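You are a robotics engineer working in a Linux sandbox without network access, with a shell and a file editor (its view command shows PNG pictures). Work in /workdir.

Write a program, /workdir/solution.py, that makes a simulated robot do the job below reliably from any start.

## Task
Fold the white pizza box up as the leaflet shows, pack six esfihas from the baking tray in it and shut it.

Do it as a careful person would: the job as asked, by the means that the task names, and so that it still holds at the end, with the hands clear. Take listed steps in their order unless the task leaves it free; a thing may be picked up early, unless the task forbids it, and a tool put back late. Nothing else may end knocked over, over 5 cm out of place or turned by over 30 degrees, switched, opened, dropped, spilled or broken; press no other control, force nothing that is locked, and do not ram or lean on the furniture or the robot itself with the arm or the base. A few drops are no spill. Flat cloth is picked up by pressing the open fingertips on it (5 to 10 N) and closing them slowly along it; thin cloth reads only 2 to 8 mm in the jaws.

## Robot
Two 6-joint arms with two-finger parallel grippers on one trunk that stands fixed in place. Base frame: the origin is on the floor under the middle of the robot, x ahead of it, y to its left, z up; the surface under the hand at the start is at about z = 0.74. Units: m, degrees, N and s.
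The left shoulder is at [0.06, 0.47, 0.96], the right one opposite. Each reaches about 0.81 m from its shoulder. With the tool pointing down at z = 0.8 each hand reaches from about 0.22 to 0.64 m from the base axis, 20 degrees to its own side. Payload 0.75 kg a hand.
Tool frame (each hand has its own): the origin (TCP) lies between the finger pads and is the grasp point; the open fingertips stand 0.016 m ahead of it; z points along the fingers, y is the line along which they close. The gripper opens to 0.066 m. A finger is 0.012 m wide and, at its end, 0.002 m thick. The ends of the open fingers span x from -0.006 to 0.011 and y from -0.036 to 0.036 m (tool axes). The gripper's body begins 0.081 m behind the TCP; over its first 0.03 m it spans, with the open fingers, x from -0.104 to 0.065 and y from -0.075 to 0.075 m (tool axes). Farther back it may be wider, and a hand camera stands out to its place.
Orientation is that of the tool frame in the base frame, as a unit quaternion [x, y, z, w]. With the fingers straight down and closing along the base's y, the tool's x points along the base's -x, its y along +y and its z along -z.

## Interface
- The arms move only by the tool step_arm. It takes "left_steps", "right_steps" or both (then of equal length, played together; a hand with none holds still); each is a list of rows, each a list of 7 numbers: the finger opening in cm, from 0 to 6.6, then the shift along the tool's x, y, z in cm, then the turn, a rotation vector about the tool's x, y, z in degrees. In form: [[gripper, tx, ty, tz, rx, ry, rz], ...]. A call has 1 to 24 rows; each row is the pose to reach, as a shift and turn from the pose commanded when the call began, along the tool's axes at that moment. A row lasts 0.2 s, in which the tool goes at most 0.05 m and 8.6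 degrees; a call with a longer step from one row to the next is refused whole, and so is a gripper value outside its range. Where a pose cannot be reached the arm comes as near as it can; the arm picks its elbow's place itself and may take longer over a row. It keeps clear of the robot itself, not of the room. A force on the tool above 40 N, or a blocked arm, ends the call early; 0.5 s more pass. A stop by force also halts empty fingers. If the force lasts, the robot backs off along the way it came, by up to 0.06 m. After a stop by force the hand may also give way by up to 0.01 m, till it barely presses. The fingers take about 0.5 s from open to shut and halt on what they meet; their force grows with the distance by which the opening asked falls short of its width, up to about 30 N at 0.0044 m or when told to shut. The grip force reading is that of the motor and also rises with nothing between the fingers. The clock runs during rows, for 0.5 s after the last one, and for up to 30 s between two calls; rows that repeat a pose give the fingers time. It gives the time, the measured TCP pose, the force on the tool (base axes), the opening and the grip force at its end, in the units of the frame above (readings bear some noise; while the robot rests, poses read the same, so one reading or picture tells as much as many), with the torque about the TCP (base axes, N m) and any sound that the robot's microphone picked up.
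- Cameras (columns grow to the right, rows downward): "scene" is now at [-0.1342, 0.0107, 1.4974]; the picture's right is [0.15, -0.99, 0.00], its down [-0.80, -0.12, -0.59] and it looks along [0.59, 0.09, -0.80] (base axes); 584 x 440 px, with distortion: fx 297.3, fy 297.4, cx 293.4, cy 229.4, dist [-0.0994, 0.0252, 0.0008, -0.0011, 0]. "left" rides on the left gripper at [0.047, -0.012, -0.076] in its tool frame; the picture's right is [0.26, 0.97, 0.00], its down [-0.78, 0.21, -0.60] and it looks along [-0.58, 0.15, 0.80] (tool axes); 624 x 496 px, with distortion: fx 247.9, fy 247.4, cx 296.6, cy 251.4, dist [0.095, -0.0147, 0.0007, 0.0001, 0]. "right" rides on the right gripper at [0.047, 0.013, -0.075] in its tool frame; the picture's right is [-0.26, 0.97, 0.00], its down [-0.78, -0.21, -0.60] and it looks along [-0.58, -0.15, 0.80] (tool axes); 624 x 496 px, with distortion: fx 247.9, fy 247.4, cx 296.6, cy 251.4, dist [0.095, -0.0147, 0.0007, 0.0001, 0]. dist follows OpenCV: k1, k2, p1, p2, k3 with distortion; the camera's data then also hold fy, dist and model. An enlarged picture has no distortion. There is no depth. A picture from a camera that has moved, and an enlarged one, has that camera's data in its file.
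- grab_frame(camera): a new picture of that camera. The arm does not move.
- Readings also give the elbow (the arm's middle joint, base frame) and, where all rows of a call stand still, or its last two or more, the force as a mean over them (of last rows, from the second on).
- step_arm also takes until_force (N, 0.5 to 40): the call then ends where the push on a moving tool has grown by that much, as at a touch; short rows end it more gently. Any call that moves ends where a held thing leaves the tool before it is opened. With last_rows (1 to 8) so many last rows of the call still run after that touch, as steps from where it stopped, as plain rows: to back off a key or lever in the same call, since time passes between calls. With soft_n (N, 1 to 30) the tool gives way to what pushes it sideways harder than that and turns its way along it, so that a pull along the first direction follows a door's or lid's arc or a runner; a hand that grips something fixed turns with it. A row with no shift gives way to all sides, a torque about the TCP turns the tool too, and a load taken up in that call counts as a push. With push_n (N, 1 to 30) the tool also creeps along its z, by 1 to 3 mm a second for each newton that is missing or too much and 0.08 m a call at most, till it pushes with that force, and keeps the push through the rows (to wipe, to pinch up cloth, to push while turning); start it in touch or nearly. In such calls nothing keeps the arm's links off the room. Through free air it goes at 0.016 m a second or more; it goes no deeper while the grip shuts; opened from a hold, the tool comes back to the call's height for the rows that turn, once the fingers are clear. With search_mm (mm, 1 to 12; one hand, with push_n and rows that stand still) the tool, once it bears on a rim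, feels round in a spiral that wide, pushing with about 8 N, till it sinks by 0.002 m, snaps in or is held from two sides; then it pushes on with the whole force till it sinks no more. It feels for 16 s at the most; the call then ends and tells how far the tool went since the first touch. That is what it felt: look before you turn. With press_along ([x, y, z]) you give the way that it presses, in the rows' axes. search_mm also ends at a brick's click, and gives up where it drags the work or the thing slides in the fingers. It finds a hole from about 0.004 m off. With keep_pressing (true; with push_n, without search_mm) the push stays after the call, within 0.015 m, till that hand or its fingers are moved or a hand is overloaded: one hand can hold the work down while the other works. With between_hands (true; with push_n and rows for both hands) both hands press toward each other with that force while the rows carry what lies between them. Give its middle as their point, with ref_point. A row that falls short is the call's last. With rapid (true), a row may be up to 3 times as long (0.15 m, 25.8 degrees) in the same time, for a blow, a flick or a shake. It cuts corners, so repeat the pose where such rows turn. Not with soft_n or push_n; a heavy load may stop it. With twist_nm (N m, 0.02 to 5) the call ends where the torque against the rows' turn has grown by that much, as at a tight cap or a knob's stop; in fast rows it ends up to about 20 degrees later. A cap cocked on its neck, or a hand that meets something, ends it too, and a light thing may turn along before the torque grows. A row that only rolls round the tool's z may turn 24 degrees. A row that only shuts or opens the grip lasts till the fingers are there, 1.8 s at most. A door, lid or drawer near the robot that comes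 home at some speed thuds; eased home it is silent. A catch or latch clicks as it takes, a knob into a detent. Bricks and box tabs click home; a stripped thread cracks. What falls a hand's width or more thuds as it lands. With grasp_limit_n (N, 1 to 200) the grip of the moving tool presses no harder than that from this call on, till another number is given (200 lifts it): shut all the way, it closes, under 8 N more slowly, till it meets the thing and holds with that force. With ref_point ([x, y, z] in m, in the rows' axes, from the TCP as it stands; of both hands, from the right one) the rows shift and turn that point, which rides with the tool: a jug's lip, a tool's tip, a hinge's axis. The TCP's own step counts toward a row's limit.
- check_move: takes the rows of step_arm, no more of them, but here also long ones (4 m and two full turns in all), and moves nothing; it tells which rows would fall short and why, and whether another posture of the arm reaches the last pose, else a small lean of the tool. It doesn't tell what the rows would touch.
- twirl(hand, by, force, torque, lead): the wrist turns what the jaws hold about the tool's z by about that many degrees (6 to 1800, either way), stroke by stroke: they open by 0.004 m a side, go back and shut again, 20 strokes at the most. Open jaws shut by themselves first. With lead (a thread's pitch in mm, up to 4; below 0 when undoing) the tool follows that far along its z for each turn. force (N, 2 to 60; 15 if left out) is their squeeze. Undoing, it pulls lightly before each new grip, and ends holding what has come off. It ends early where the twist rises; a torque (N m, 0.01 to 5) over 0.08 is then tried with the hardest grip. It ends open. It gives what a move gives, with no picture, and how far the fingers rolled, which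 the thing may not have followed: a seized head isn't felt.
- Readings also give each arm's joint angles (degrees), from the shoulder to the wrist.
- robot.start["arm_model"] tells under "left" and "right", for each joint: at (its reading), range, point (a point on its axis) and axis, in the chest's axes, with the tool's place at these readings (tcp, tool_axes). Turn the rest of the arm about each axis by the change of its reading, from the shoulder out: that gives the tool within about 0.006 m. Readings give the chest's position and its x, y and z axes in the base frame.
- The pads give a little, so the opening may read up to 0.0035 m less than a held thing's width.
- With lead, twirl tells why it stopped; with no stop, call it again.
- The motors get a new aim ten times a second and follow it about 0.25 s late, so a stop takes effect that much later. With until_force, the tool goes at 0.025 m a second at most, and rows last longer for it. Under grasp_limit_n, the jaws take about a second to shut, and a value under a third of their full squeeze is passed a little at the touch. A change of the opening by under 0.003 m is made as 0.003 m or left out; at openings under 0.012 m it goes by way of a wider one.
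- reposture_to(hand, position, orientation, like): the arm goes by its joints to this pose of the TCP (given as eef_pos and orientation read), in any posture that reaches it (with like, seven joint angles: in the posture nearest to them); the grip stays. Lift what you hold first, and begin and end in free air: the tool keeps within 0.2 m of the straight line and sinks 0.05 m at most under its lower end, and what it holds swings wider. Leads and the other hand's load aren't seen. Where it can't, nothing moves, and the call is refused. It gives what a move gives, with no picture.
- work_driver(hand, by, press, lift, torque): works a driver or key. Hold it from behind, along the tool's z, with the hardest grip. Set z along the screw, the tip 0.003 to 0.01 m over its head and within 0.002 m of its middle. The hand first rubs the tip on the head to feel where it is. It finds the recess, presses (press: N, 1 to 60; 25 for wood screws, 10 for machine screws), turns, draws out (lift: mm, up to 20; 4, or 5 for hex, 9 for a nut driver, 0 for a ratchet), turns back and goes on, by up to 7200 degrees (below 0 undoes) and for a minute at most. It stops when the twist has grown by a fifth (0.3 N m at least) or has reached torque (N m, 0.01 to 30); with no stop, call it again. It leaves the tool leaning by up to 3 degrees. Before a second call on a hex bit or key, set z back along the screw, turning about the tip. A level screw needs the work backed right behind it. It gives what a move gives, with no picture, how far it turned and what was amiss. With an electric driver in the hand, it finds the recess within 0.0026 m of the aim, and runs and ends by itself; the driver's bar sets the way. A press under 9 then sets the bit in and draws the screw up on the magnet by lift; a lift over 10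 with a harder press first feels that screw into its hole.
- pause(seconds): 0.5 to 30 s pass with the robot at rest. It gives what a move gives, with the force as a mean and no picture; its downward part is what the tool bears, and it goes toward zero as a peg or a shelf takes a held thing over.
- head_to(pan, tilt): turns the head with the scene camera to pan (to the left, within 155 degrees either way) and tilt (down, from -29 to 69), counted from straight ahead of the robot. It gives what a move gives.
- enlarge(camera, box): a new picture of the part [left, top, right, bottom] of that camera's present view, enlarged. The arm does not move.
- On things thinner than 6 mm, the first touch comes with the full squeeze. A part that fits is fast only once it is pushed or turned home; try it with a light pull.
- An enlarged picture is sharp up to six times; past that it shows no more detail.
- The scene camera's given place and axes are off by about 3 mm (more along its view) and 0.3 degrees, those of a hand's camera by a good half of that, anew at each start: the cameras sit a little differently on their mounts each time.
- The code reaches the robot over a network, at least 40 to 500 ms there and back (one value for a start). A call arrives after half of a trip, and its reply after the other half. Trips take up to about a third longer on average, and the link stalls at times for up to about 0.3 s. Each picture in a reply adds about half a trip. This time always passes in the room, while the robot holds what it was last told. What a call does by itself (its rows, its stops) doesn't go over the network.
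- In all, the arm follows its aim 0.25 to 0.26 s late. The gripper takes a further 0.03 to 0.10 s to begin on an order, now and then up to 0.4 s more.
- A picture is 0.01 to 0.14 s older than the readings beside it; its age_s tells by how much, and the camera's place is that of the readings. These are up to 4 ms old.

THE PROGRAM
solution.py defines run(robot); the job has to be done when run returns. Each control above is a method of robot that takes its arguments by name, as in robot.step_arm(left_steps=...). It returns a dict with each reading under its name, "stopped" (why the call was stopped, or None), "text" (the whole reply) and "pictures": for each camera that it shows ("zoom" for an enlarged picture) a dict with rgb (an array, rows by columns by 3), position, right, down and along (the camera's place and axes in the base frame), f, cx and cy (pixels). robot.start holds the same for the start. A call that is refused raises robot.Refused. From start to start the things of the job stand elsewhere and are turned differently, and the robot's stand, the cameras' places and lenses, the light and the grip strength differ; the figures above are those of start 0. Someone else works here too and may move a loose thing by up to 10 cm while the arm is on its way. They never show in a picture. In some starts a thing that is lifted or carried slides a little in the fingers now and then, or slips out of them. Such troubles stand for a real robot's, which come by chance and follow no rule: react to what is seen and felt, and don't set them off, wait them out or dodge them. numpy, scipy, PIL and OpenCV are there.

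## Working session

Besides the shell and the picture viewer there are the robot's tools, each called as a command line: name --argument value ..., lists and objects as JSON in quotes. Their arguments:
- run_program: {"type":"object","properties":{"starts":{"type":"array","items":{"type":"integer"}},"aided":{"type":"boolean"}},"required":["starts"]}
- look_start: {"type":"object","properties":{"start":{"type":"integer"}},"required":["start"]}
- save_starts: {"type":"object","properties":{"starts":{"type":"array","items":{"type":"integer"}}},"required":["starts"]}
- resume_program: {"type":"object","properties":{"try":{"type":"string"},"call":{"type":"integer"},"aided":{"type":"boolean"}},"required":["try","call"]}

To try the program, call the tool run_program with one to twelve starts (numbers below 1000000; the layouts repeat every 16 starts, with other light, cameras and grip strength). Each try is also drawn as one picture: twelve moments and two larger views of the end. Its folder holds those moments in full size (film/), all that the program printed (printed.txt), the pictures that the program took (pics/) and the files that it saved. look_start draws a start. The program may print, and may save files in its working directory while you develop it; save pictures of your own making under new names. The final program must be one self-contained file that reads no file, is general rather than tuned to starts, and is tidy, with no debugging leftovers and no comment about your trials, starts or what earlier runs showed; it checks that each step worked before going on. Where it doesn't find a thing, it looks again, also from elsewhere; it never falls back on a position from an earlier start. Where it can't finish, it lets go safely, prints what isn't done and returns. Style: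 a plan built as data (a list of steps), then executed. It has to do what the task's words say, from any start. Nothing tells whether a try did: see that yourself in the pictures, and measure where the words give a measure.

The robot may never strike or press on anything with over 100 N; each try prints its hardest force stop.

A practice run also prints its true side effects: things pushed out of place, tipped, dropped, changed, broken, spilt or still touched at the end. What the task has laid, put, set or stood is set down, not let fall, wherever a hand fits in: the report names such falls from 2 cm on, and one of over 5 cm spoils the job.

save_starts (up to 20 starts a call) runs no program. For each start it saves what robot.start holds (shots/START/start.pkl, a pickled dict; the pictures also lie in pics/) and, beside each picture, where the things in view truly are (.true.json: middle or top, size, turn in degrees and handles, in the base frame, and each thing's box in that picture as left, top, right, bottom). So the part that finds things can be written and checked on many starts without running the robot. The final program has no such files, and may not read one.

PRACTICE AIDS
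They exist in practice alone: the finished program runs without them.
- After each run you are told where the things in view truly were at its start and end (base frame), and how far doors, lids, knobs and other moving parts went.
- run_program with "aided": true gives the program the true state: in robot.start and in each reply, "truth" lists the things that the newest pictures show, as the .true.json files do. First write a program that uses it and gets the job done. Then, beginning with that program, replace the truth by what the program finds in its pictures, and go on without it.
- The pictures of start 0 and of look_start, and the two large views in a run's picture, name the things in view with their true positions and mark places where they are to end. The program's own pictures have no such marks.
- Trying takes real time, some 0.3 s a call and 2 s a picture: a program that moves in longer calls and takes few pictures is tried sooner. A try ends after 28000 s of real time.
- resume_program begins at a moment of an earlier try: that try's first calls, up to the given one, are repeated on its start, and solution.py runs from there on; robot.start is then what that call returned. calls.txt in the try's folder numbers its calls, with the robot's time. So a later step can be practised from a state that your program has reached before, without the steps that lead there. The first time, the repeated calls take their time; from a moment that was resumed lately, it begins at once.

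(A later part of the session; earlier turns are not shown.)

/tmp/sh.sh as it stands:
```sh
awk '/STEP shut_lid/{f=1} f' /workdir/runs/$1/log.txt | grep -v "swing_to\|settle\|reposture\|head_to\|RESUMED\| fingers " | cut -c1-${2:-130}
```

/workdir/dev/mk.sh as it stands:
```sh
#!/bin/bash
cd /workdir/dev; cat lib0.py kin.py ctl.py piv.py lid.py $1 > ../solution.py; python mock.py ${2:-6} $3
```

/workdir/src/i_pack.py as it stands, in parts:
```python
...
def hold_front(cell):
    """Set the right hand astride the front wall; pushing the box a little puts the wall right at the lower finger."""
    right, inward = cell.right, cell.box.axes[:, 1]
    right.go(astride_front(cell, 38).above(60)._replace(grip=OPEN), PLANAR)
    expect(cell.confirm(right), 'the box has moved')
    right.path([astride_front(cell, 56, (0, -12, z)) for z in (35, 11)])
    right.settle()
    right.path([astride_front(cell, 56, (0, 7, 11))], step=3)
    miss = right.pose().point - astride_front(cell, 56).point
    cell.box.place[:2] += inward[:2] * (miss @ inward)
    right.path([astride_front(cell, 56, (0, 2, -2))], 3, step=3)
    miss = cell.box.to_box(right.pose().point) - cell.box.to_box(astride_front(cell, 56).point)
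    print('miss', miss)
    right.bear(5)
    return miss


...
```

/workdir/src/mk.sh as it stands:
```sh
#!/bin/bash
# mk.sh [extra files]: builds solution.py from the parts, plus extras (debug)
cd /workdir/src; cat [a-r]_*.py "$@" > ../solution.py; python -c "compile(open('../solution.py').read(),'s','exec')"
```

resume_program --try "110_start1" --call 1003 --aided true

```text
start 1: the program ran to its end; ended at 1871 s after 96 calls; force stops 0; side effects: none; picture: runs/120_start1/film.png
truly, at the start (base frame, m): white pizza box middle [0.351, 0.308, 0.741], turned -6.0 degrees; esfiha middle [0.427, -0.12, 0.753], turned 131.0 degrees; white pizza box inside top [0.351, 0.31, 0.743], turned -6.0 degrees; esfiha middle [0.467, -0.049, 0.753], turned 81.0 degrees; esfiha middle [0.324, 0.031, 0.753], turned -119.0 degrees; esfiha middle [0.356, -0.08, 0.753], turned 31.0 degrees; esfiha middle [0.284, -0.04, 0.753], turned -69.0 degrees; esfiha middle [0.396, -0.009, 0.753], turned -19.0 degrees; white pizza box right side middle [0.474, 0.296, 0.741], turned to 0.0 degrees (shut 90.0, open 0.0); white pizza box right front ear middle [0.46, 0.166, 0.741], turned to 0.0 degrees (shut 90.0, open 0.0); white pizza box front wall middle [0.338, 0.181, 0.741], turned to -0.0 degrees (shut 90.0, open 0.0); white pizza box wall top middle [0.336, 0.156, 0.741], turned to 0.0 degrees (shut 90.0, open 0.0); white pizza box right back ear middle [0.486, 0.423, 0.741], turned to 0.0 degrees (shut 90.0, open 0.0); leaflet middle [0.682, 0.249, 0.873], turned -84.0 degrees; white pizza box inner wall middle [0.333, 0.132, 0.741], turned to 0.0 degrees (shut 90.0, open 0.0); white pizza box back wall middle [0.364, 0.436, 0.741], turned to -0.0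 degrees (shut 90.0, open 0.0)
truly, at the end (base frame, m): white pizza box middle [0.342, 0.234, 0.741], turned -8.0 degrees; esfiha middle [0.374, 0.264, 0.752], turned -148.0 degrees; white pizza box inside top [0.342, 0.235, 0.743], turned -8.0 degrees; esfiha middle [0.272, 0.264, 0.752], turned -2.0 degrees; esfiha middle [0.378, 0.212, 0.752], turned -98.0 degrees; esfiha middle [0.301, 0.22, 0.752], turned 43.0 degrees; esfiha middle [0.362, 0.163, 0.752], turned 5.0 degrees; esfiha middle [0.282, 0.171, 0.752], turned 121.0 degrees; white pizza box lid flap middle [0.359, 0.354, 0.982], turned to 74.8 degrees (shut 90.0, open 0.0); white pizza box lid middle [0.362, 0.369, 0.876], turned to 40.1 degrees (shut 90.0, open 0.0); white pizza box left lid wing middle [0.264, 0.366, 0.879], turned to 91.1 degrees (shut 90.0, open 0.0); white pizza box right lid wing middle [0.455, 0.338, 0.879], turned to 89.8 degrees (shut 90.0, open 0.0); white pizza box back wall middle [0.359, 0.353, 0.758], turned to 49.0 degrees (shut 90.0, open 0.0); white pizza box left back ear middle [0.281, 0.349, 0.763], turned to 86.2 degrees (shut 90.0, open 0.0); white pizza box right back ear middle [0.433, 0.325, 0.762], turned to 88.0 degrees (shut 90.0, open 0.0)
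truly, parts that move: white pizza box right side turns from 90 (shut) to 0 (open) degrees: 0 at the start, 0 to 91.8 on the way, 91.7 at the end; white pizza box right front ear turns from 90 (shut) to 0 (open) degrees: 0 at the start, 0 to 90.1 on the way, 89.6 at the end; white pizza box front wall turns from 90 (shut) to 0 (open) degrees: -0 at the start, -0 to 90.7 on the way, 89.3 at the end; white pizza box wall top turns from 90 (shut) to 0 (open) degrees: 0 at the start, 0 to 93 on the way, 93 at the end; white pizza box right back ear turns from 90 (shut) to 0 (open) degrees: 0 at the start, 0 to 91.7 on the way, 88 at the end; white pizza box inner wall turns from 90 (shut) to 0 (open) degrees: 0 at the start, 0 to 87.6 on the way, 86 at the end; white pizza box back wall turns from 90 (shut) to 0 (open) degrees: -0 at the start, -0 to 90.8 on the way, 49 at the end; white pizza box lid flap turns from 90 (shut) to 0 (open) degrees: 55.2 at the start, 54.8 to 128.9 on the way, 74.8 at the end
done calls 94 real 273 f=75 nW=91 l=40 fW=90 nbe=86 bw=49 fbe=88 fs=92 wt=93 iw=86 fw=89 nfe=90 ns=90 ffe=90
```

```bash
cd /workdir; bash /tmp/sh.sh 120_start1 150 | head -60; ls runs/120_start1/pics
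```

```text
STEP shut_lid call 2 real 2
 confirm right True 8 pic 3 t 1693 place 342 225 -10 d 1.8 2.1 -0.6  
   9 hold_front r @ 2 -109 45 e 2 1 2 F -1 -4 4 g 26.8 0N  box 340 223 -10  
   13 hold_front r @ 2 -104 42 e 2 -2 -1 F -4 -9 3 g 27.0 0N  box 342 234 -10  
   14 hold_front r @ 1 -103 29 e 0 -1 -0 F -3 -8 8 g 27.7 3N  box 342 234 -10  
miss [ 0.2  1.1 -2. ]
   15 bear r @ 0 -104 29 e -0 -1 -0 F 0 1 5 g 27.9 4N  box 342 234 -10  
   16 guide_flap l @ 3 283 142 e 1 263 59 F 4 3 -4 g 50.0 0N l=8 box 342 233 -10  
   17 guide_flap l @ -1 89 115 e 1 59 33 F 0 3 4 g 50.0 0N l=1 nbe=90 bw=91 fbe=90 box 343 222 -10 21 
   18 guide_flap l @ 22 102 90 e 22 68 8 F 3 1 -1 g 50.0 0N nbe=92 fbe=92 box 342 219 -9 13 ['stopped in row 8 (left hand): the arm was blocked; the c
again: stopped in row 8 (left hand): the arm was blocked; the commanded pose is now the measured one
   19 shut_lid l @ 21 112 106 e 0 -0 1 F -1 0 -5 g 50.0 0N nbe=88 bw=72 fbe=88 box 343 218 -9 17 
   20 shut_lid r @ 1 -99 16 e -0 14 -14 F 1 1 0 g 27.0 3N  box 343 218 -9 17 ['stopped in row 1 (right hand): the held thing left the tool; the comman
   21 shut_lid r @ 3 -110 32 e 3 -0 1 F 4 8 -5 g 35.0 0N l=5 bw=86 box 341 215 -8  
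   22 shut_lid r @ -2 -218 57 e 2 0 1 F 3 5 -5 g 35.0 0N  box 340 214 -8  
   23 shut_lid l @ -0 214 120 e -0 -0 1 F -5 -2 2 g 50.0 0N l=2 box 336 180 -10  
 LOOK 39 pic 8 t 1756 place 343 211 -11 d 7.0 31.1 -0.9 bw=26 l=2 f=94 BAD bw 26/30 f 94/55 ns 83/89 fbe -13/85 fW 83/90 l 2/-2 nbe 16/83
 LID 39 pic 8 t 1756 place 343 211 -11 d 7.0 31.1 -0.9 bw=26 l=2 f=94 BAD bw 26/30 f 94/55 ns 83/89 fbe -13/85 fW 83/90 l 2/-2 nbe 16/83
STEP shut_lid call 39 real 125
 MOVE
 confirm left True 43 pic 10 t 1777 place 343 207 -10 d 7.1 26.9 -0.4  BAD fs 95/90 bw 26/30 fw 43/89 fbe -13/85 fW 83/90
 hover fs 102 0 +1 +1 43 pic 10 t 1777 place 343 207 -10 d 7.1 26.9 -0.4  BAD fs 95/90 bw 26/30 fw 43/89 fbe -13/85 fW 83/90
   44 move_box l @ 102 26 19 e -1 -1 0 F -4 4 2 g 32.5 0N ffe=90 box 336 180 -10  
   45 move_box l @ 99 25 19 e -0 -1 0 F -6 3 4 g 2.1 33N fbe=87 fs=92 box 339 180 -10  
   47 move_box l @ 98 26 19 e -1 -1 1 F 0 -2 3 g 2.1 33N  box 336 212 -9  
   48 move_box l @ 95 27 72 e -0 0 1 F 0 0 -4 g 32.1 0N  box 336 212 -9  
 LID 54 pic 12 t 1794 place 346 236 -9 d 9.5 24.7 -0.1  BAD bw 26/30 f 94/55 fbe -13/87 fW 83/90 l 2/-2 nbe 16/83
STEP shut_lid call 54 real 165
 confirm right True 60 pic 14 t 1803 place 346 235 -9 d 9.7 23.0 -0.2  BAD fs 98/92 f 94/55 fw 45/89 ns 83/89
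   61 hold_front r @ 6 -85 57 e 3 6 15 F -4 -9 10 g 26.2 0N fw=91 nfe=91 box 337 214 -8  
   65 hold_front r @ 6 -82 57 e 4 4 15 F -6 -10 10 g 26.2 0N wt=93 iw=86 box 341 229 -8  
   66 hold_front r @ 7 -82 57 e 6 10 27 F -5 -12 19 g 25.3 0N  box 344 240 -8  
miss [ 6.1 11.7 25.4]
   67 bear r @ 7 -84 57 e -0 -0 0 F 0 0 6 g 26.2 0N nfe=90 box 344 241 -8  
   68 guide_flap l @ 6 230 196 e 3 202 114 F 6 3 -2 g 50.0 0N l=2 box 344 241 -8  
   69 guide_flap l @ 3 46 90 e 0 17 8 F 1 2 4 g 50.0 0N l=56 bw=91 box 344 240 -8  
   70 guide_flap l @ 4 37 84 e 1 8 2 F -1 11 12 g 49.6 0N l=63 box 344 240 -8  
   71 lower_lid l @ 3 37 84 e 2 13 5 F -4 15 20 g 50.5 2N  box 345 240 -9  
   73 pivot r @ 5 -84 46 e 2 -9 -15 F -8 -16 2 g 13.1 0N f=89 l=61 fw=89 box 348 232 -9  
   74 lower_lid l @ 3 38 86 e 6 8 8 F -1 12 20 g 50.3 2N  box 348 232 -9  
   75 pivot r @ 3 -84 46 e 0 -9 -17 F -8 -20 -1 g 9.3 0N f=124 l=64 box 348 231 -9  
   77 lower_lid l @ 3 35 81 e 5 7 6 F 3 13 17 g 50.2 0N f=127 l=66 box 348 231 -9  
   78 lower_lid l @ 3 34 80 e 6 11 9 F -3 18 26 g 50.5 2N  box 348 231 -9  
   79 pivot r @ 4 -83 42 e 1 -10 -20 F 6 11 -5 g 9.9 0N l=70 box 348 230 -9  
   80 lower_lid l @ 3 33 75 e 6 9 10 F -9 18 28 g 50.9 3N f=129 box 348 230 -9  
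again: the flap does not go in
   82 shut_lid l @ -1 35 81 e 1 2 0 F 0 0 -2 g 50.2 0N f=115 l=73 bw=85 box 348 231 -8  
   83 shut_lid r @ 3 -96 61 e 1 -1 -3 F 5 12 -4 g 18.4 0N f=93 l=70 box 348 231 -8  
   84 shut_lid r @ 2 -203 89 e 2 1 -1 F 4 8 -3 g 18.6 0N f=75 nbe=89 fbe=89 box 348 231 -8  
   85 shut_lid l @ 1 179 119 e -0 1 0 F -4 -2 1 g 50.0 0N l=40 bw=49 box 348 231 -8  
 LID 94 pic 19 t 1863 place 353 253 -9 d 5.1 22.7 -0.8 bw=48 l=47 f=92 BAD f 92/75 fbe -13/88 fW 83/90 l 47/40 nbe 16/86
False
1072_zoom.json
1072_zoom.png
1074_scene.json
1074_scene.png
1079_zoom.json
1079_zoom.png
1080_right.json
1080_right.png
1103_scene.json
1103_scene.png
1104_zoom.json
1104_zoom.png
1107_left.json
1107_left.png
1110_left.json
1110_left.png
1111_zoom.json
1111_zoom.png
1114_zoom.json
1114_zoom.png
1115_left.json
1115_left.png
1125_scene.json
1125_scene.png
1126_zoom.json
1126_zoom.png
1131_zoom.json
1131_zoom.png
1132_right.json
1132_right.png
1144_zoom.json
1144_zoom.png
1148_zoom.json
1148_zoom.png
1153_zoom.json
1153_zoom.png
1165_scene.json
1165_scene.png
1166_zoom.json
1166_zoom.png
1168_scene.json
1168_scene.png
```

```bash
cd /workdir/src; sed -i 's/right.bear(5)/right.bear(12)/' i_pack.py; ./mk.sh z_debug.py; cat c_vision.py
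```

```text
# ---------------------------------------------------------------- seeing

class View:
    """A picture without distortion, its camera's pose, and maps of how bright and how brown it is."""

    def __init__(self, picture, room, slack=4.0, correct=lambda *pose: pose):
        self.f, self.centre = float(picture['f']), np.array([picture['cx'], picture['cy']], float)
        rgb = np.ascontiguousarray(picture['rgb'][..., :3])
        if picture.get('dist') is not None:
            lens = np.array([[self.f, 0, self.centre[0]], [0, picture.get('fy', self.f), self.centre[1]], [0, 0, 1]])
            square = lens.copy()
            square[1, 1] = self.f
            rgb = cv2.undistort(rgb, lens, np.array(picture['dist'], float), None, square)
        self.rgb = cv2.GaussianBlur(rgb.astype(np.float32), (0, 0), 0.6)
        self.stated = (1000 * np.array(picture['position'], float),
                       np.column_stack([unit(picture[k]) for k in ('right', 'down', 'along')]))
        self.eye, self.axes = correct(*self.stated)
        self.slack, self.shift = slack, np.zeros(3)  # how far the camera may be off, and how far it has been moved
        # White is the brightest of what lies well below the horizon.
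        coarse = np.stack(np.meshgrid(np.arange(0, rgb.shape[1], 3), np.arange(0, rgb.shape[0], 3)), -1)
        downward = unit(self.rays(coarse))[..., 2] < -0.35
        below = self.rgb[::3, ::3][downward]
        self.rgb /= below[below[:, 2] >= np.percentile(below[:, 2], 95)].mean(0)
        red, self.light = self.rgb[..., 0], np.ascontiguousarray(self.rgb[..., 2])
        self.brown = (red - self.light) / (red + self.light + np.float32(0.1))
        # What is white in front of the bare table must be card (1), and what is brown cannot be (-1).
        self.bare = cv2.resize(np.float32(room.is_bare(self.on_level(coarse, TABLE)) & downward), rgb.shape[1::-1])
        self.card = self.bare * np.clip((self.light - 0.35) / 0.15, 0, 1) * (self.brown < 0.1) - (self.brown > 0.15)
        thin = np.ones((5, 5))
        self.solid = (cv2.erode(self.card, thin).clip(0) + cv2.dilate(self.card, thin).clip(-1, 0))[::3, ::3]

    def shifted(self, shift):
        view = copy(self)
        view.eye, view.shift = self.eye + shift, self.shift + shift
        return view

    def project(self, points):
        p = (points - self.eye) @ self.axes
        return p[..., :2] / np.maximum(p[..., 2:], 1) * self.f + self.centre

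    def rays(self, pixels):
        p = (pixels - self.centre) / self.f
        return np.concatenate([p, np.ones_like(p[..., :1])], -1) @ self.axes.T

    def on_level(self, pixels, z):
        rays = self.rays(np.asarray(pixels, float))
        return self.eye + rays * (z - self.eye[2]) / np.minimum(rays[..., 2:], -1e-3)

    def covers(self, pixels, border=3):
        return ((pixels > border) & (pixels < np.array(self.light.shape[::-1]) - 1 - border)).all(-1)

    @staticmethod
    def sample(image, pixels):
        if not pixels.size:
            return np.zeros(pixels.shape[:2])
        return cv2.remap(image, pixels.astype(np.float32), None, cv2.INTER_LINEAR, borderMode=cv2.BORDER_CONSTANT)


Edges = namedtuple('Edges', 'points panel pixels normals weights')


def expected_edges(view, box, panels=None):
    """The points where a white face should end against the table or a cut edge, with normals off the face."""
    frames = box.frames()
    chosen = slice(None) if panels is None else panels[SLABS.panel]
    panel = SLABS.panel[chosen]
    points = np.einsum('nij,nj->ni', frames[0][panel], SLABS.points[chosen]) + frames[1][panel]
    pixels = view.project(points)
    along = view.project(points + np.einsum('nij,nj->ni', frames[0][panel], SLABS.tangents[chosen])) - pixels
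    scale = view.f / np.linalg.norm(points - view.eye, axis=1)
    normals, weights = unit(along[:, ::-1] * [1, -1]), np.minimum(1, np.linalg.norm(along, axis=1) / scale)
    keep = view.covers(pixels) & (view.f < scale * 2.2 * ((points - view.eye) @ view.axes[:, 2]))

    def beside(*offsets):
        rays = view.rays(np.vstack([pixels[keep] + offset * normals[keep] for offset in offsets]))
        return box.shows(view.eye, rays, frames).reshape(len(offsets), -1)

    before, after = beside(-0.3, 0.3)
    normals[keep] *= np.where(after == WHITE, -1, 1)[:, None]
    keep[keep] = before + after == WHITE + BROWN
    # What is seen edge on is too thin to be told from its neighbours.
    keep[keep] = (beside(-3.5, -1.5, 1.2).T == (WHITE, WHITE, BROWN)).all(1)
    return Edges(*(a[keep] for a in (points, panel, pixels, normals, weights)))


def edge_evidence(view, edges, reach):
    """Across each edge: offsets in pixels, the step from card to brown there, and whether it should be in sight."""
    offsets = np.arange(-reach - 2, reach + 2.1, 0.5)
    line = edges.pixels[:, None] + edges.normals[:, None] * offsets[:, None]
    beside = edges.normals[:, None, ::-1] * [1.5, -1.5]
    light, brown = (sum(view.sample(image, line + k * beside) for k in (-1, 0, 1)) / 3
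                    for image in (view.light, view.brown))
    inside, browner = light[:, 1:-7], np.maximum(brown[:, 6:-2], brown[:, 8:]) - brown[:, :-8]
    lit = (light[:, 2:-6] - light[:, 6:-2]) / (inside + 0.05) * np.clip(browner / 0.08, 0, 1)
    shaded = 1.5 * (brown[:, 6:-2] - brown[:, 2:-6]) * (brown[:, :-8] < 0.1) * (inside < 0.55)
    step = np.maximum(lit * np.clip((inside - 0.3) / 0.1, 0, 1), shaded * np.clip((inside - 0.15) / 0.1, 0, 1))
    behind_robot = ((light < 0.38) & (brown < 0.06)).mean(1) > 0.4
    return offsets[4:-4], step, view.sample(view.bare, line[:, -1:])[:, 0] * ~behind_robot


def edge_tally(view, box, panels=None):
    """For each panel, how many of its expected edge points are in the picture, and how many should be."""
    edges = expected_edges(view, box, panels)
    _, step, in_sight = edge_evidence(view, edges, 2)
    found = np.clip(step.max(1) / 0.2, 0, 1)
    return np.array([np.bincount(edges.panel, edges.weights * count, len(NAMES))
                     for count in (found, np.maximum(found, in_sight))], float)


def covered(view, box):
    """How well the box's silhouette covers card and keeps off the table, in square centimetres."""
    points, mask = box.rim(), np.zeros(view.solid.shape, np.uint8)
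    ahead = (points - view.eye) @ view.axes[:, 2] > 30
    pixels = np.round(view.project(points) / 3).astype(np.int32)
    for panel in np.unique(SLABS.panel[ahead]):
        cv2.fillConvexPoly(mask, cv2.convexHull(pixels[ahead & (SLABS.panel == panel)]), 1)
    return view.solid[mask > 0].sum() * (0.3 * (view.eye[2] - TABLE) / view.f) ** 2


Matches = namedtuple('Matches', 'points panel gradients misses weights')


def match_edges(view, box, reach):
    """Edge points with their miss in pixels, and the miss's gradient for a shift of each point."""
    edges = expected_edges(view, box)
    offsets, step, _ = edge_evidence(view, edges, reach)
    best = (np.minimum(step, 0.2 + 0.2 * step) * (1 - 0.3 * (offsets / reach) ** 2)).argmax(1)
    rows = np.arange(len(best))
    low, peak, high = (step[rows, np.clip(best + k, 0, len(offsets) - 1)] for k in (-1, 0, 1))
    misses = -offsets[best] - np.clip(0.25 * (high - low) / np.maximum(2 * peak - low - high, 1e-3), -0.5, 0.5)
    slant = (edges.normals * (edges.pixels - view.centre)).sum(1)
    depth = (edges.points - view.eye) @ view.axes[:, 2]
    gradients = np.c_[edges.normals * view.f, -slant] @ view.axes.T / depth[:, None]
    weights = edges.weights * np.clip((peak - 0.06) / 0.1, 0, 1)
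    return Matches(edges.points, edges.panel, gradients, misses, weights)


def swing_columns(matches, axes, pivots):
    """Change of each miss per degree that the points swing about each of these axes."""
    moved = np.cross(axes, matches.points[:, None] - pivots)
    return np.radians(np.einsum('nkj,nj->nk', moved, matches.gradients))


def robust_step(columns, misses, weights, scale, offset, spread):
    """Least-squares change that discounts far misses, under a prior that wants the offset undone."""
    change = np.zeros(columns.shape[1])
    for width in (2 * scale, scale, scale):
        left = misses + columns @ change
        weighted = columns.T * weights / (1 + (left / width) ** 2) ** 2 / (2 * scale) ** 2
        change = -np.linalg.solve(weighted @ columns + np.diag(spread ** -2.0),
                                  weighted @ misses + offset / spread ** 2)
    return change


def align_camera(view, box):
    """Move a view's camera until the box's edges fit, and note how firmly they hold it."""
    eye, axes = view.eye, view.axes
    for reach in (40, 30, 20, 12, 8, 5, 3, 2, 2):
        matches = match_edges(view, box, reach)
        columns = -np.c_[matches.gradients, swing_columns(matches, np.eye(3), view.eye)]
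        offset = np.r_[view.eye - eye, turn_of(view.axes @ axes.T)]
        change = robust_step(columns, matches.misses, matches.weights, 0.25 * reach, offset, np.repeat([12.0, 4], 3))
        view.eye, view.axes = view.eye + change[:3], turn(change[3:]) @ view.axes
    scatter = 4 * np.linalg.inv(columns.T * matches.weights @ columns + 1e-3 * np.eye(6))
    view.firmness = np.linalg.inv(np.linalg.cholesky(scatter + np.diag(np.repeat([0.7, 0.15], 3) ** 2)))
    return Fit([view], box).agreement() > 0.6


class Fit(namedtuple('Fit', 'views box')):
    """A box and the pictures that it is matched to."""

    def tally(self, panels=None):
        return sum(edge_tally(view, self.box, panels) for view in self.views)

    def agreement(self):
        """The share of the expected edges that is seen."""
        found, due = self.tally().sum(1)
        return found / (due + 10)

    def merit(self, panels=None):
        """How well the box explains the pictures, by its edges and by its silhouette."""
        return self.tally(panels).sum(1) @ (1, -0.5) + sum(
            3 * covered(view, self.box) - np.sum((view.shift / view.slack) ** 2) for view in self.views)

    def searched(self, radius, swing, pitch):
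        """With the box at the place where, in the first picture, its outline has card inside and table outside."""
        view, box = self.views[0], self.box
        edges = expected_edges(view, box)
        if len(edges.points) < 10:
            return self
        scale = view.f / np.linalg.norm(edges.points - view.eye, axis=1, keepdims=True)
        card = cv2.GaussianBlur(view.card, (0, 0), max(1.0, pitch * scale.mean() / 3))
        pixels = np.vstack([edges.pixels + edges.normals * scale * k * pitch for k in (-0.8, 0.8)])
        face = box.shows(view.eye, view.rays(pixels)) != BROWN
        points = view.on_level(pixels, np.tile(edges.points[:, 2:], (2, 1)))
        every = max(1, len(points) // 400)
        points, signs = box.to_box(points)[::every], (face - face.mean())[::every] / (face.var() + 0.01)
        shifts = np.arange(-radius, radius + 1, pitch)
        shifts = np.stack(np.meshgrid(shifts, shifts, [0]), -1).reshape(-1, 3)
        best = (-np.inf, None)
        for yaw in np.arange(-swing, swing + 0.1, pitch / 3):
            moved = Box(box.place + [0, 0, yaw]).to_world(points) + shifts[:, None]
            scores = view.sample(card, view.project(moved)) @ signs / len(signs)
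            scores -= 1e-4 * (np.linalg.norm(shifts, axis=1) + abs(yaw))
            best = max(best, (scores.max(), (*shifts[scores.argmax()][:2], yaw)))
        return Fit(self.views, Box(box.place + best[1], box.angles))

    def refined(self, spread, reaches, leeway=(30, 30, 10)):
        """With place, angles and cameras fitted to the edges, sought within each of these reaches in turn.

        The spread tells how far each angle may be from the given one, the leeway the same for the place.
        """
        views, box, count = self.views, self.box.copy(), len(NAMES) + 2
        spread = np.r_[leeway, spread[1:], np.repeat([view.slack for view in views], 3)]
        for reach in reaches:
            parts = []
            for view, own in zip(views, np.eye(len(views))):
                matches = match_edges(view, box, reach)
                swings = swing_columns(matches, *box.frames()[2:]) * CARRIES.T[matches.panel]
                parts.append((np.c_[matches.gradients[:, :2], swings, -np.kron(own, matches.gradients)],
                              matches.misses, matches.weights))
            offset = np.concatenate([box.place - self.box.place, (box.angles - self.box.angles)[1:]]
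                                    + [view.shift for view in views])
            change = robust_step(*map(np.concatenate, zip(*parts)), 0.25 * reach, offset, spread)
            box.place += change[:3]
            box.angles[1:] += change[3:count]
            views = [view.shifted(shift) for view, shift in zip(views, change[count:].reshape(-1, 3))]
        return Fit(views, box)

    def scanned(self, name, span):
        """With one crease at the angle within this span that explains the pictures best."""
        panels, now = CARRIES[NAMES.index(name)], self.box[name]
        fits = [Fit(self.views, self.box.bent({name: now + change}))
                for change in np.arange(-span, span + 1, 1 if name in LONG else 3) if -13 < now + change < 127]
        return max(fits + [self], key=lambda fit: fit.merit(panels) - min(4, abs(fit.box[name] - now) / 5))

    def rescanned(self, names):
        """With these creases sought through their whole range."""
        fit, loose = self, np.isin(NAMES, names)
        for span in (120, 12):
            for name in names:
                fit = fit.scanned(name, span)
            fit = fit.refined(np.where(loose, GIVE, FIXED), (5, 3))
        return fit.refined(np.where(loose, 2 * GIVE, GIVE), (5, 3, 2, 2))


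def with_parents(names):
    """These creases and those that they hang on, from the base outward."""
    parts = {part for name in names for part in lineage(name)[:1 if name in LONG else 3]}
    return [name for name in NAMES[1:] if name in parts]


def locate(views, box, outcomes):
    """Match the box to pictures, after a move that may have left its creases at any of these angles."""
    guesses, fits = [box.bent(outcome) for outcome in outcomes] + [box], []
    worked = with_parents(name for outcome in outcomes for name in outcome)
    loose = np.isin(NAMES, worked)

    def worth(fit):
        surprise = [np.minimum(abs(fit.box.angles - guess.angles) / 3, np.where(loose, 8, 20)) for guess in guesses]
        return fit.merit() - np.sum(surprise, 1).min()

    for searches in ([(0, 0, 5), (25, 6, 5)], [(130, 30, 10)]):
        for guess, search in product(guesses, searches):
            fit = Fit(views, guess).searched(*search).refined(np.where(loose, GIVE, FIXED), (12, 8, 5))
            fits.append(fit.refined(np.where(loose, 2 * GIVE, GIVE), (5, 3, 2, 2)))
        best = max(fits, key=worth)
        found, due = best.tally()
        for names in filter(None, (worked, with_parents(np.array(NAMES)[due - 2 * found > 8]))):
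            best = max(best, best.rescanned(names), key=worth)
        fits = [best]
        if best.agreement() > 0.75:
            break
    if best.agreement() > 0.55:
        # A slight change in a crease that was left alone is taken for noise.
        return Box(best.box.place, np.where(loose | (abs(best.box.angles - box.angles) > GIVE / 2),
                                            best.box.angles, box.angles))


def find_esfihas(view, middle, radius):
    """The middles of the dark fillings in light crusts that lie round this point."""
    span = np.arange(-radius, radius + 1, 1.5)
    grid = np.stack(np.meshgrid(middle[0] + span, middle[1] + span, [TABLE + 14]), -1)[:, :, 0]
    pixels = view.project(grid)
    rgb, food = view.sample(view.rgb, pixels), view.sample(view.brown, pixels) > 0.15
    offsets = 1.5 * np.mgrid[-24:25, -24:25]
    distance, quarters = np.hypot(*offsets), [(a * offsets[0] >= 0) & (b * offsets[1] >= 0)
                                              for a, b in product((1, -1), repeat=2)]

    def ring(image, inner, outer, part=True):
        kernel = (distance >= inner) & (distance < outer) & part
        return cv2.filter2D(image.astype(np.float32), -1, kernel / kernel.sum(), borderType=cv2.BORDER_CONSTANT)

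    yellow = rgb[..., 1] - rgb[..., 2]
    crust, filling = np.min([ring(yellow, 16, 24, part) for part in quarters], 0), ring(yellow, 0, 12)
    likeness = (crust - filling) / (ring(rgb[..., 0], 0, 24) + 0.1) * ring(food, 0, 23) ** 3
    score = likeness + 0.5 * (ring(food, 20, 26) - ring(food, 26, 32)) * (likeness > 0.015)
    peaks = (score == ndimage.maximum_filter(score, 25)) & (score > 0.2) & (likeness > 0.02)
    return list(grid[peaks][np.argsort(-score[peaks])])
```

resume_program --try "110_start1" --call 1003 --aided true

```text
start 1: the program ran to its end; ended at 2262 s after 180 calls; force stops 0; side effects: none; picture: runs/121_start1/film.png
truly, at the start (base frame, m): white pizza box middle [0.351, 0.308, 0.741], turned -6.0 degrees; esfiha middle [0.427, -0.12, 0.753], turned 131.0 degrees; white pizza box inside top [0.351, 0.31, 0.743], turned -6.0 degrees; esfiha middle [0.467, -0.049, 0.753], turned 81.0 degrees; esfiha middle [0.324, 0.031, 0.753], turned -119.0 degrees; esfiha middle [0.356, -0.08, 0.753], turned 31.0 degrees; esfiha middle [0.284, -0.04, 0.753], turned -69.0 degrees; esfiha middle [0.396, -0.009, 0.753], turned -19.0 degrees; white pizza box right side middle [0.474, 0.296, 0.741], turned to 0.0 degrees (shut 90.0, open 0.0); white pizza box right front ear middle [0.46, 0.166, 0.741], turned to 0.0 degrees (shut 90.0, open 0.0); white pizza box front wall middle [0.338, 0.181, 0.741], turned to -0.0 degrees (shut 90.0, open 0.0); white pizza box wall top middle [0.336, 0.156, 0.741], turned to 0.0 degrees (shut 90.0, open 0.0); white pizza box right back ear middle [0.486, 0.423, 0.741], turned to 0.0 degrees (shut 90.0, open 0.0); leaflet middle [0.682, 0.249, 0.873], turned -84.0 degrees; white pizza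 box inner wall middle [0.333, 0.132, 0.741], turned to 0.0 degrees (shut 90.0, open 0.0); white pizza box back wall middle [0.364, 0.436, 0.741], turned to -0.0 degrees (shut 90.0, open 0.0)
truly, at the end (base frame, m): white pizza box middle [0.327, 0.177, 0.741], turned -10.0 degrees; esfiha middle [0.36, 0.162, 0.752], turned -118.0 degrees; white pizza box inside top [0.328, 0.179, 0.743], turned -10.0 degrees; esfiha middle [0.249, 0.162, 0.752], turned 96.0 degrees; esfiha middle [0.393, 0.124, 0.752], turned -113.0 degrees; esfiha middle [0.314, 0.139, 0.752], turned 3.0 degrees; esfiha middle [0.348, 0.1, 0.752], turned -10.0 degrees; esfiha middle [0.269, 0.114, 0.752], turned 117.0 degrees; white pizza box lid flap middle [0.384, 0.5, 0.871], turned to 55.5 degrees (shut 90.0, open 0.0); white pizza box left lid wing middle [0.272, 0.421, 0.824], turned to 91.1 degrees (shut 90.0, open 0.0); white pizza box lid middle [0.368, 0.409, 0.808], turned to -1.6 degrees (shut 90.0, open 0.0); white pizza box right lid wing middle [0.463, 0.387, 0.824], turned to 89.9 degrees (shut 90.0, open 0.0)
truly, parts that move: white pizza box right side turns from 90 (shut) to 0 (open) degrees: 0 at the start, 0 to 91.4 on the way, 90.1 at the end; white pizza box right front ear turns from 90 (shut) to 0 (open) degrees: 0 at the start, 0 to 0 on the way, 0 at the end; white pizza box front wall turns from 90 (shut) to 0 (open) degrees: -0 at the start, -0 to 89.4 on the way, 89.3 at the end; white pizza box wall top turns from 90 (shut) to 0 (open) degrees: 0 at the start, 0 to 91.5 on the way, 91.3 at the end; white pizza box right back ear turns from 90 (shut) to 0 (open) degrees: 0 at the start, 0 to 94.8 on the way, 85.1 at the end; white pizza box inner wall turns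 from 90 (shut) to 0 (open) degrees: 0 at the start, 0 to 88 on the way, 87.8 at the end; white pizza box back wall turns from 90 (shut) to 0 (open) degrees: -0 at the start, -0 to 90.7 on the way, 28.4 at the end; white pizza box lid flap turns from 90 (shut) to 0 (open) degrees: 55.2 at the start, 55.2 to 55.6 on the way, 55.5 at the end
done calls 178 real 792 f=56 nW=91 fW=90 nbe=82 bw=28 fbe=85 fs=90 wt=91 iw=88 fw=89 nfe=90 ns=89
```

```bash
cd /workdir; bash /tmp/sh.sh 121_start1 150 | head -40
```

```text
STEP shut_lid call 2 real 2
 confirm right True 8 pic 3 t 1692 place 341 225 -10 d 1.4 2.0 -0.6  
   9 hold_front r @ 2 -109 44 e 2 1 2 F -1 -5 3 g 26.8 0N  box 340 223 -10  
   13 hold_front r @ -0 -103 42 e 0 -1 -1 F -5 -8 3 g 27.0 0N  box 342 234 -10  
   14 hold_front r @ -0 -103 29 e -0 -1 0 F -3 -10 8 g 27.7 4N  box 342 234 -10  
miss [-0.1  0.9 -1.9]
   15 bear r @ -1 -104 29 e -1 -1 -1 F 1 6 11 g 28.9 6N  box 342 234 -10  
   16 guide_flap l @ 3 283 142 e 2 263 60 F 4 2 -3 g 50.2 0N l=8 box 342 233 -10 1 
   17 guide_flap l @ -1 94 116 e -1 57 33 F 1 2 3 g 50.2 0N l=1 nbe=89 bw=86 fbe=89 box 340 217 -11 21 
   18 guide_flap l @ 12 103 90 e 19 67 8 F 3 2 -0 g 50.0 0N nbe=95 bw=91 fbe=95 box 345 216 -13 13 ['stopped in row 8 (left hand): the arm was blocked
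again: stopped in row 8 (left hand): the arm was blocked; the commanded pose is now the measured one
   19 shut_lid l @ 10 114 109 e -0 0 3 F -0 1 -2 g 50.0 0N l=3 nbe=88 bw=67 fbe=88 box 346 215 -13 19 ['stopped in row 3 (right hand): the held thing 
   20 shut_lid l @ 12 115 109 e 1 2 3 F -3 0 -1 g 50.0 0N bw=68 box 346 216 -13 18 
   21 shut_lid r @ -3 -115 29 e 1 0 1 F 2 8 -7 g 34.8 0N l=2 bw=70 box 347 219 -12 18 
   22 shut_lid r @ -9 -200 54 e 2 0 0 F 3 5 -5 g 34.8 0N l=5 bw=77 box 338 196 -8  
   23 shut_lid l @ 2 221 120 e 0 -0 1 F -5 -2 2 g 50.0 0N l=2 box 333 174 -10  
again: the box is not seen
again: the box is not seen
again: the box is not seen
again: the box is not seen
again: the box is not seen
False
```

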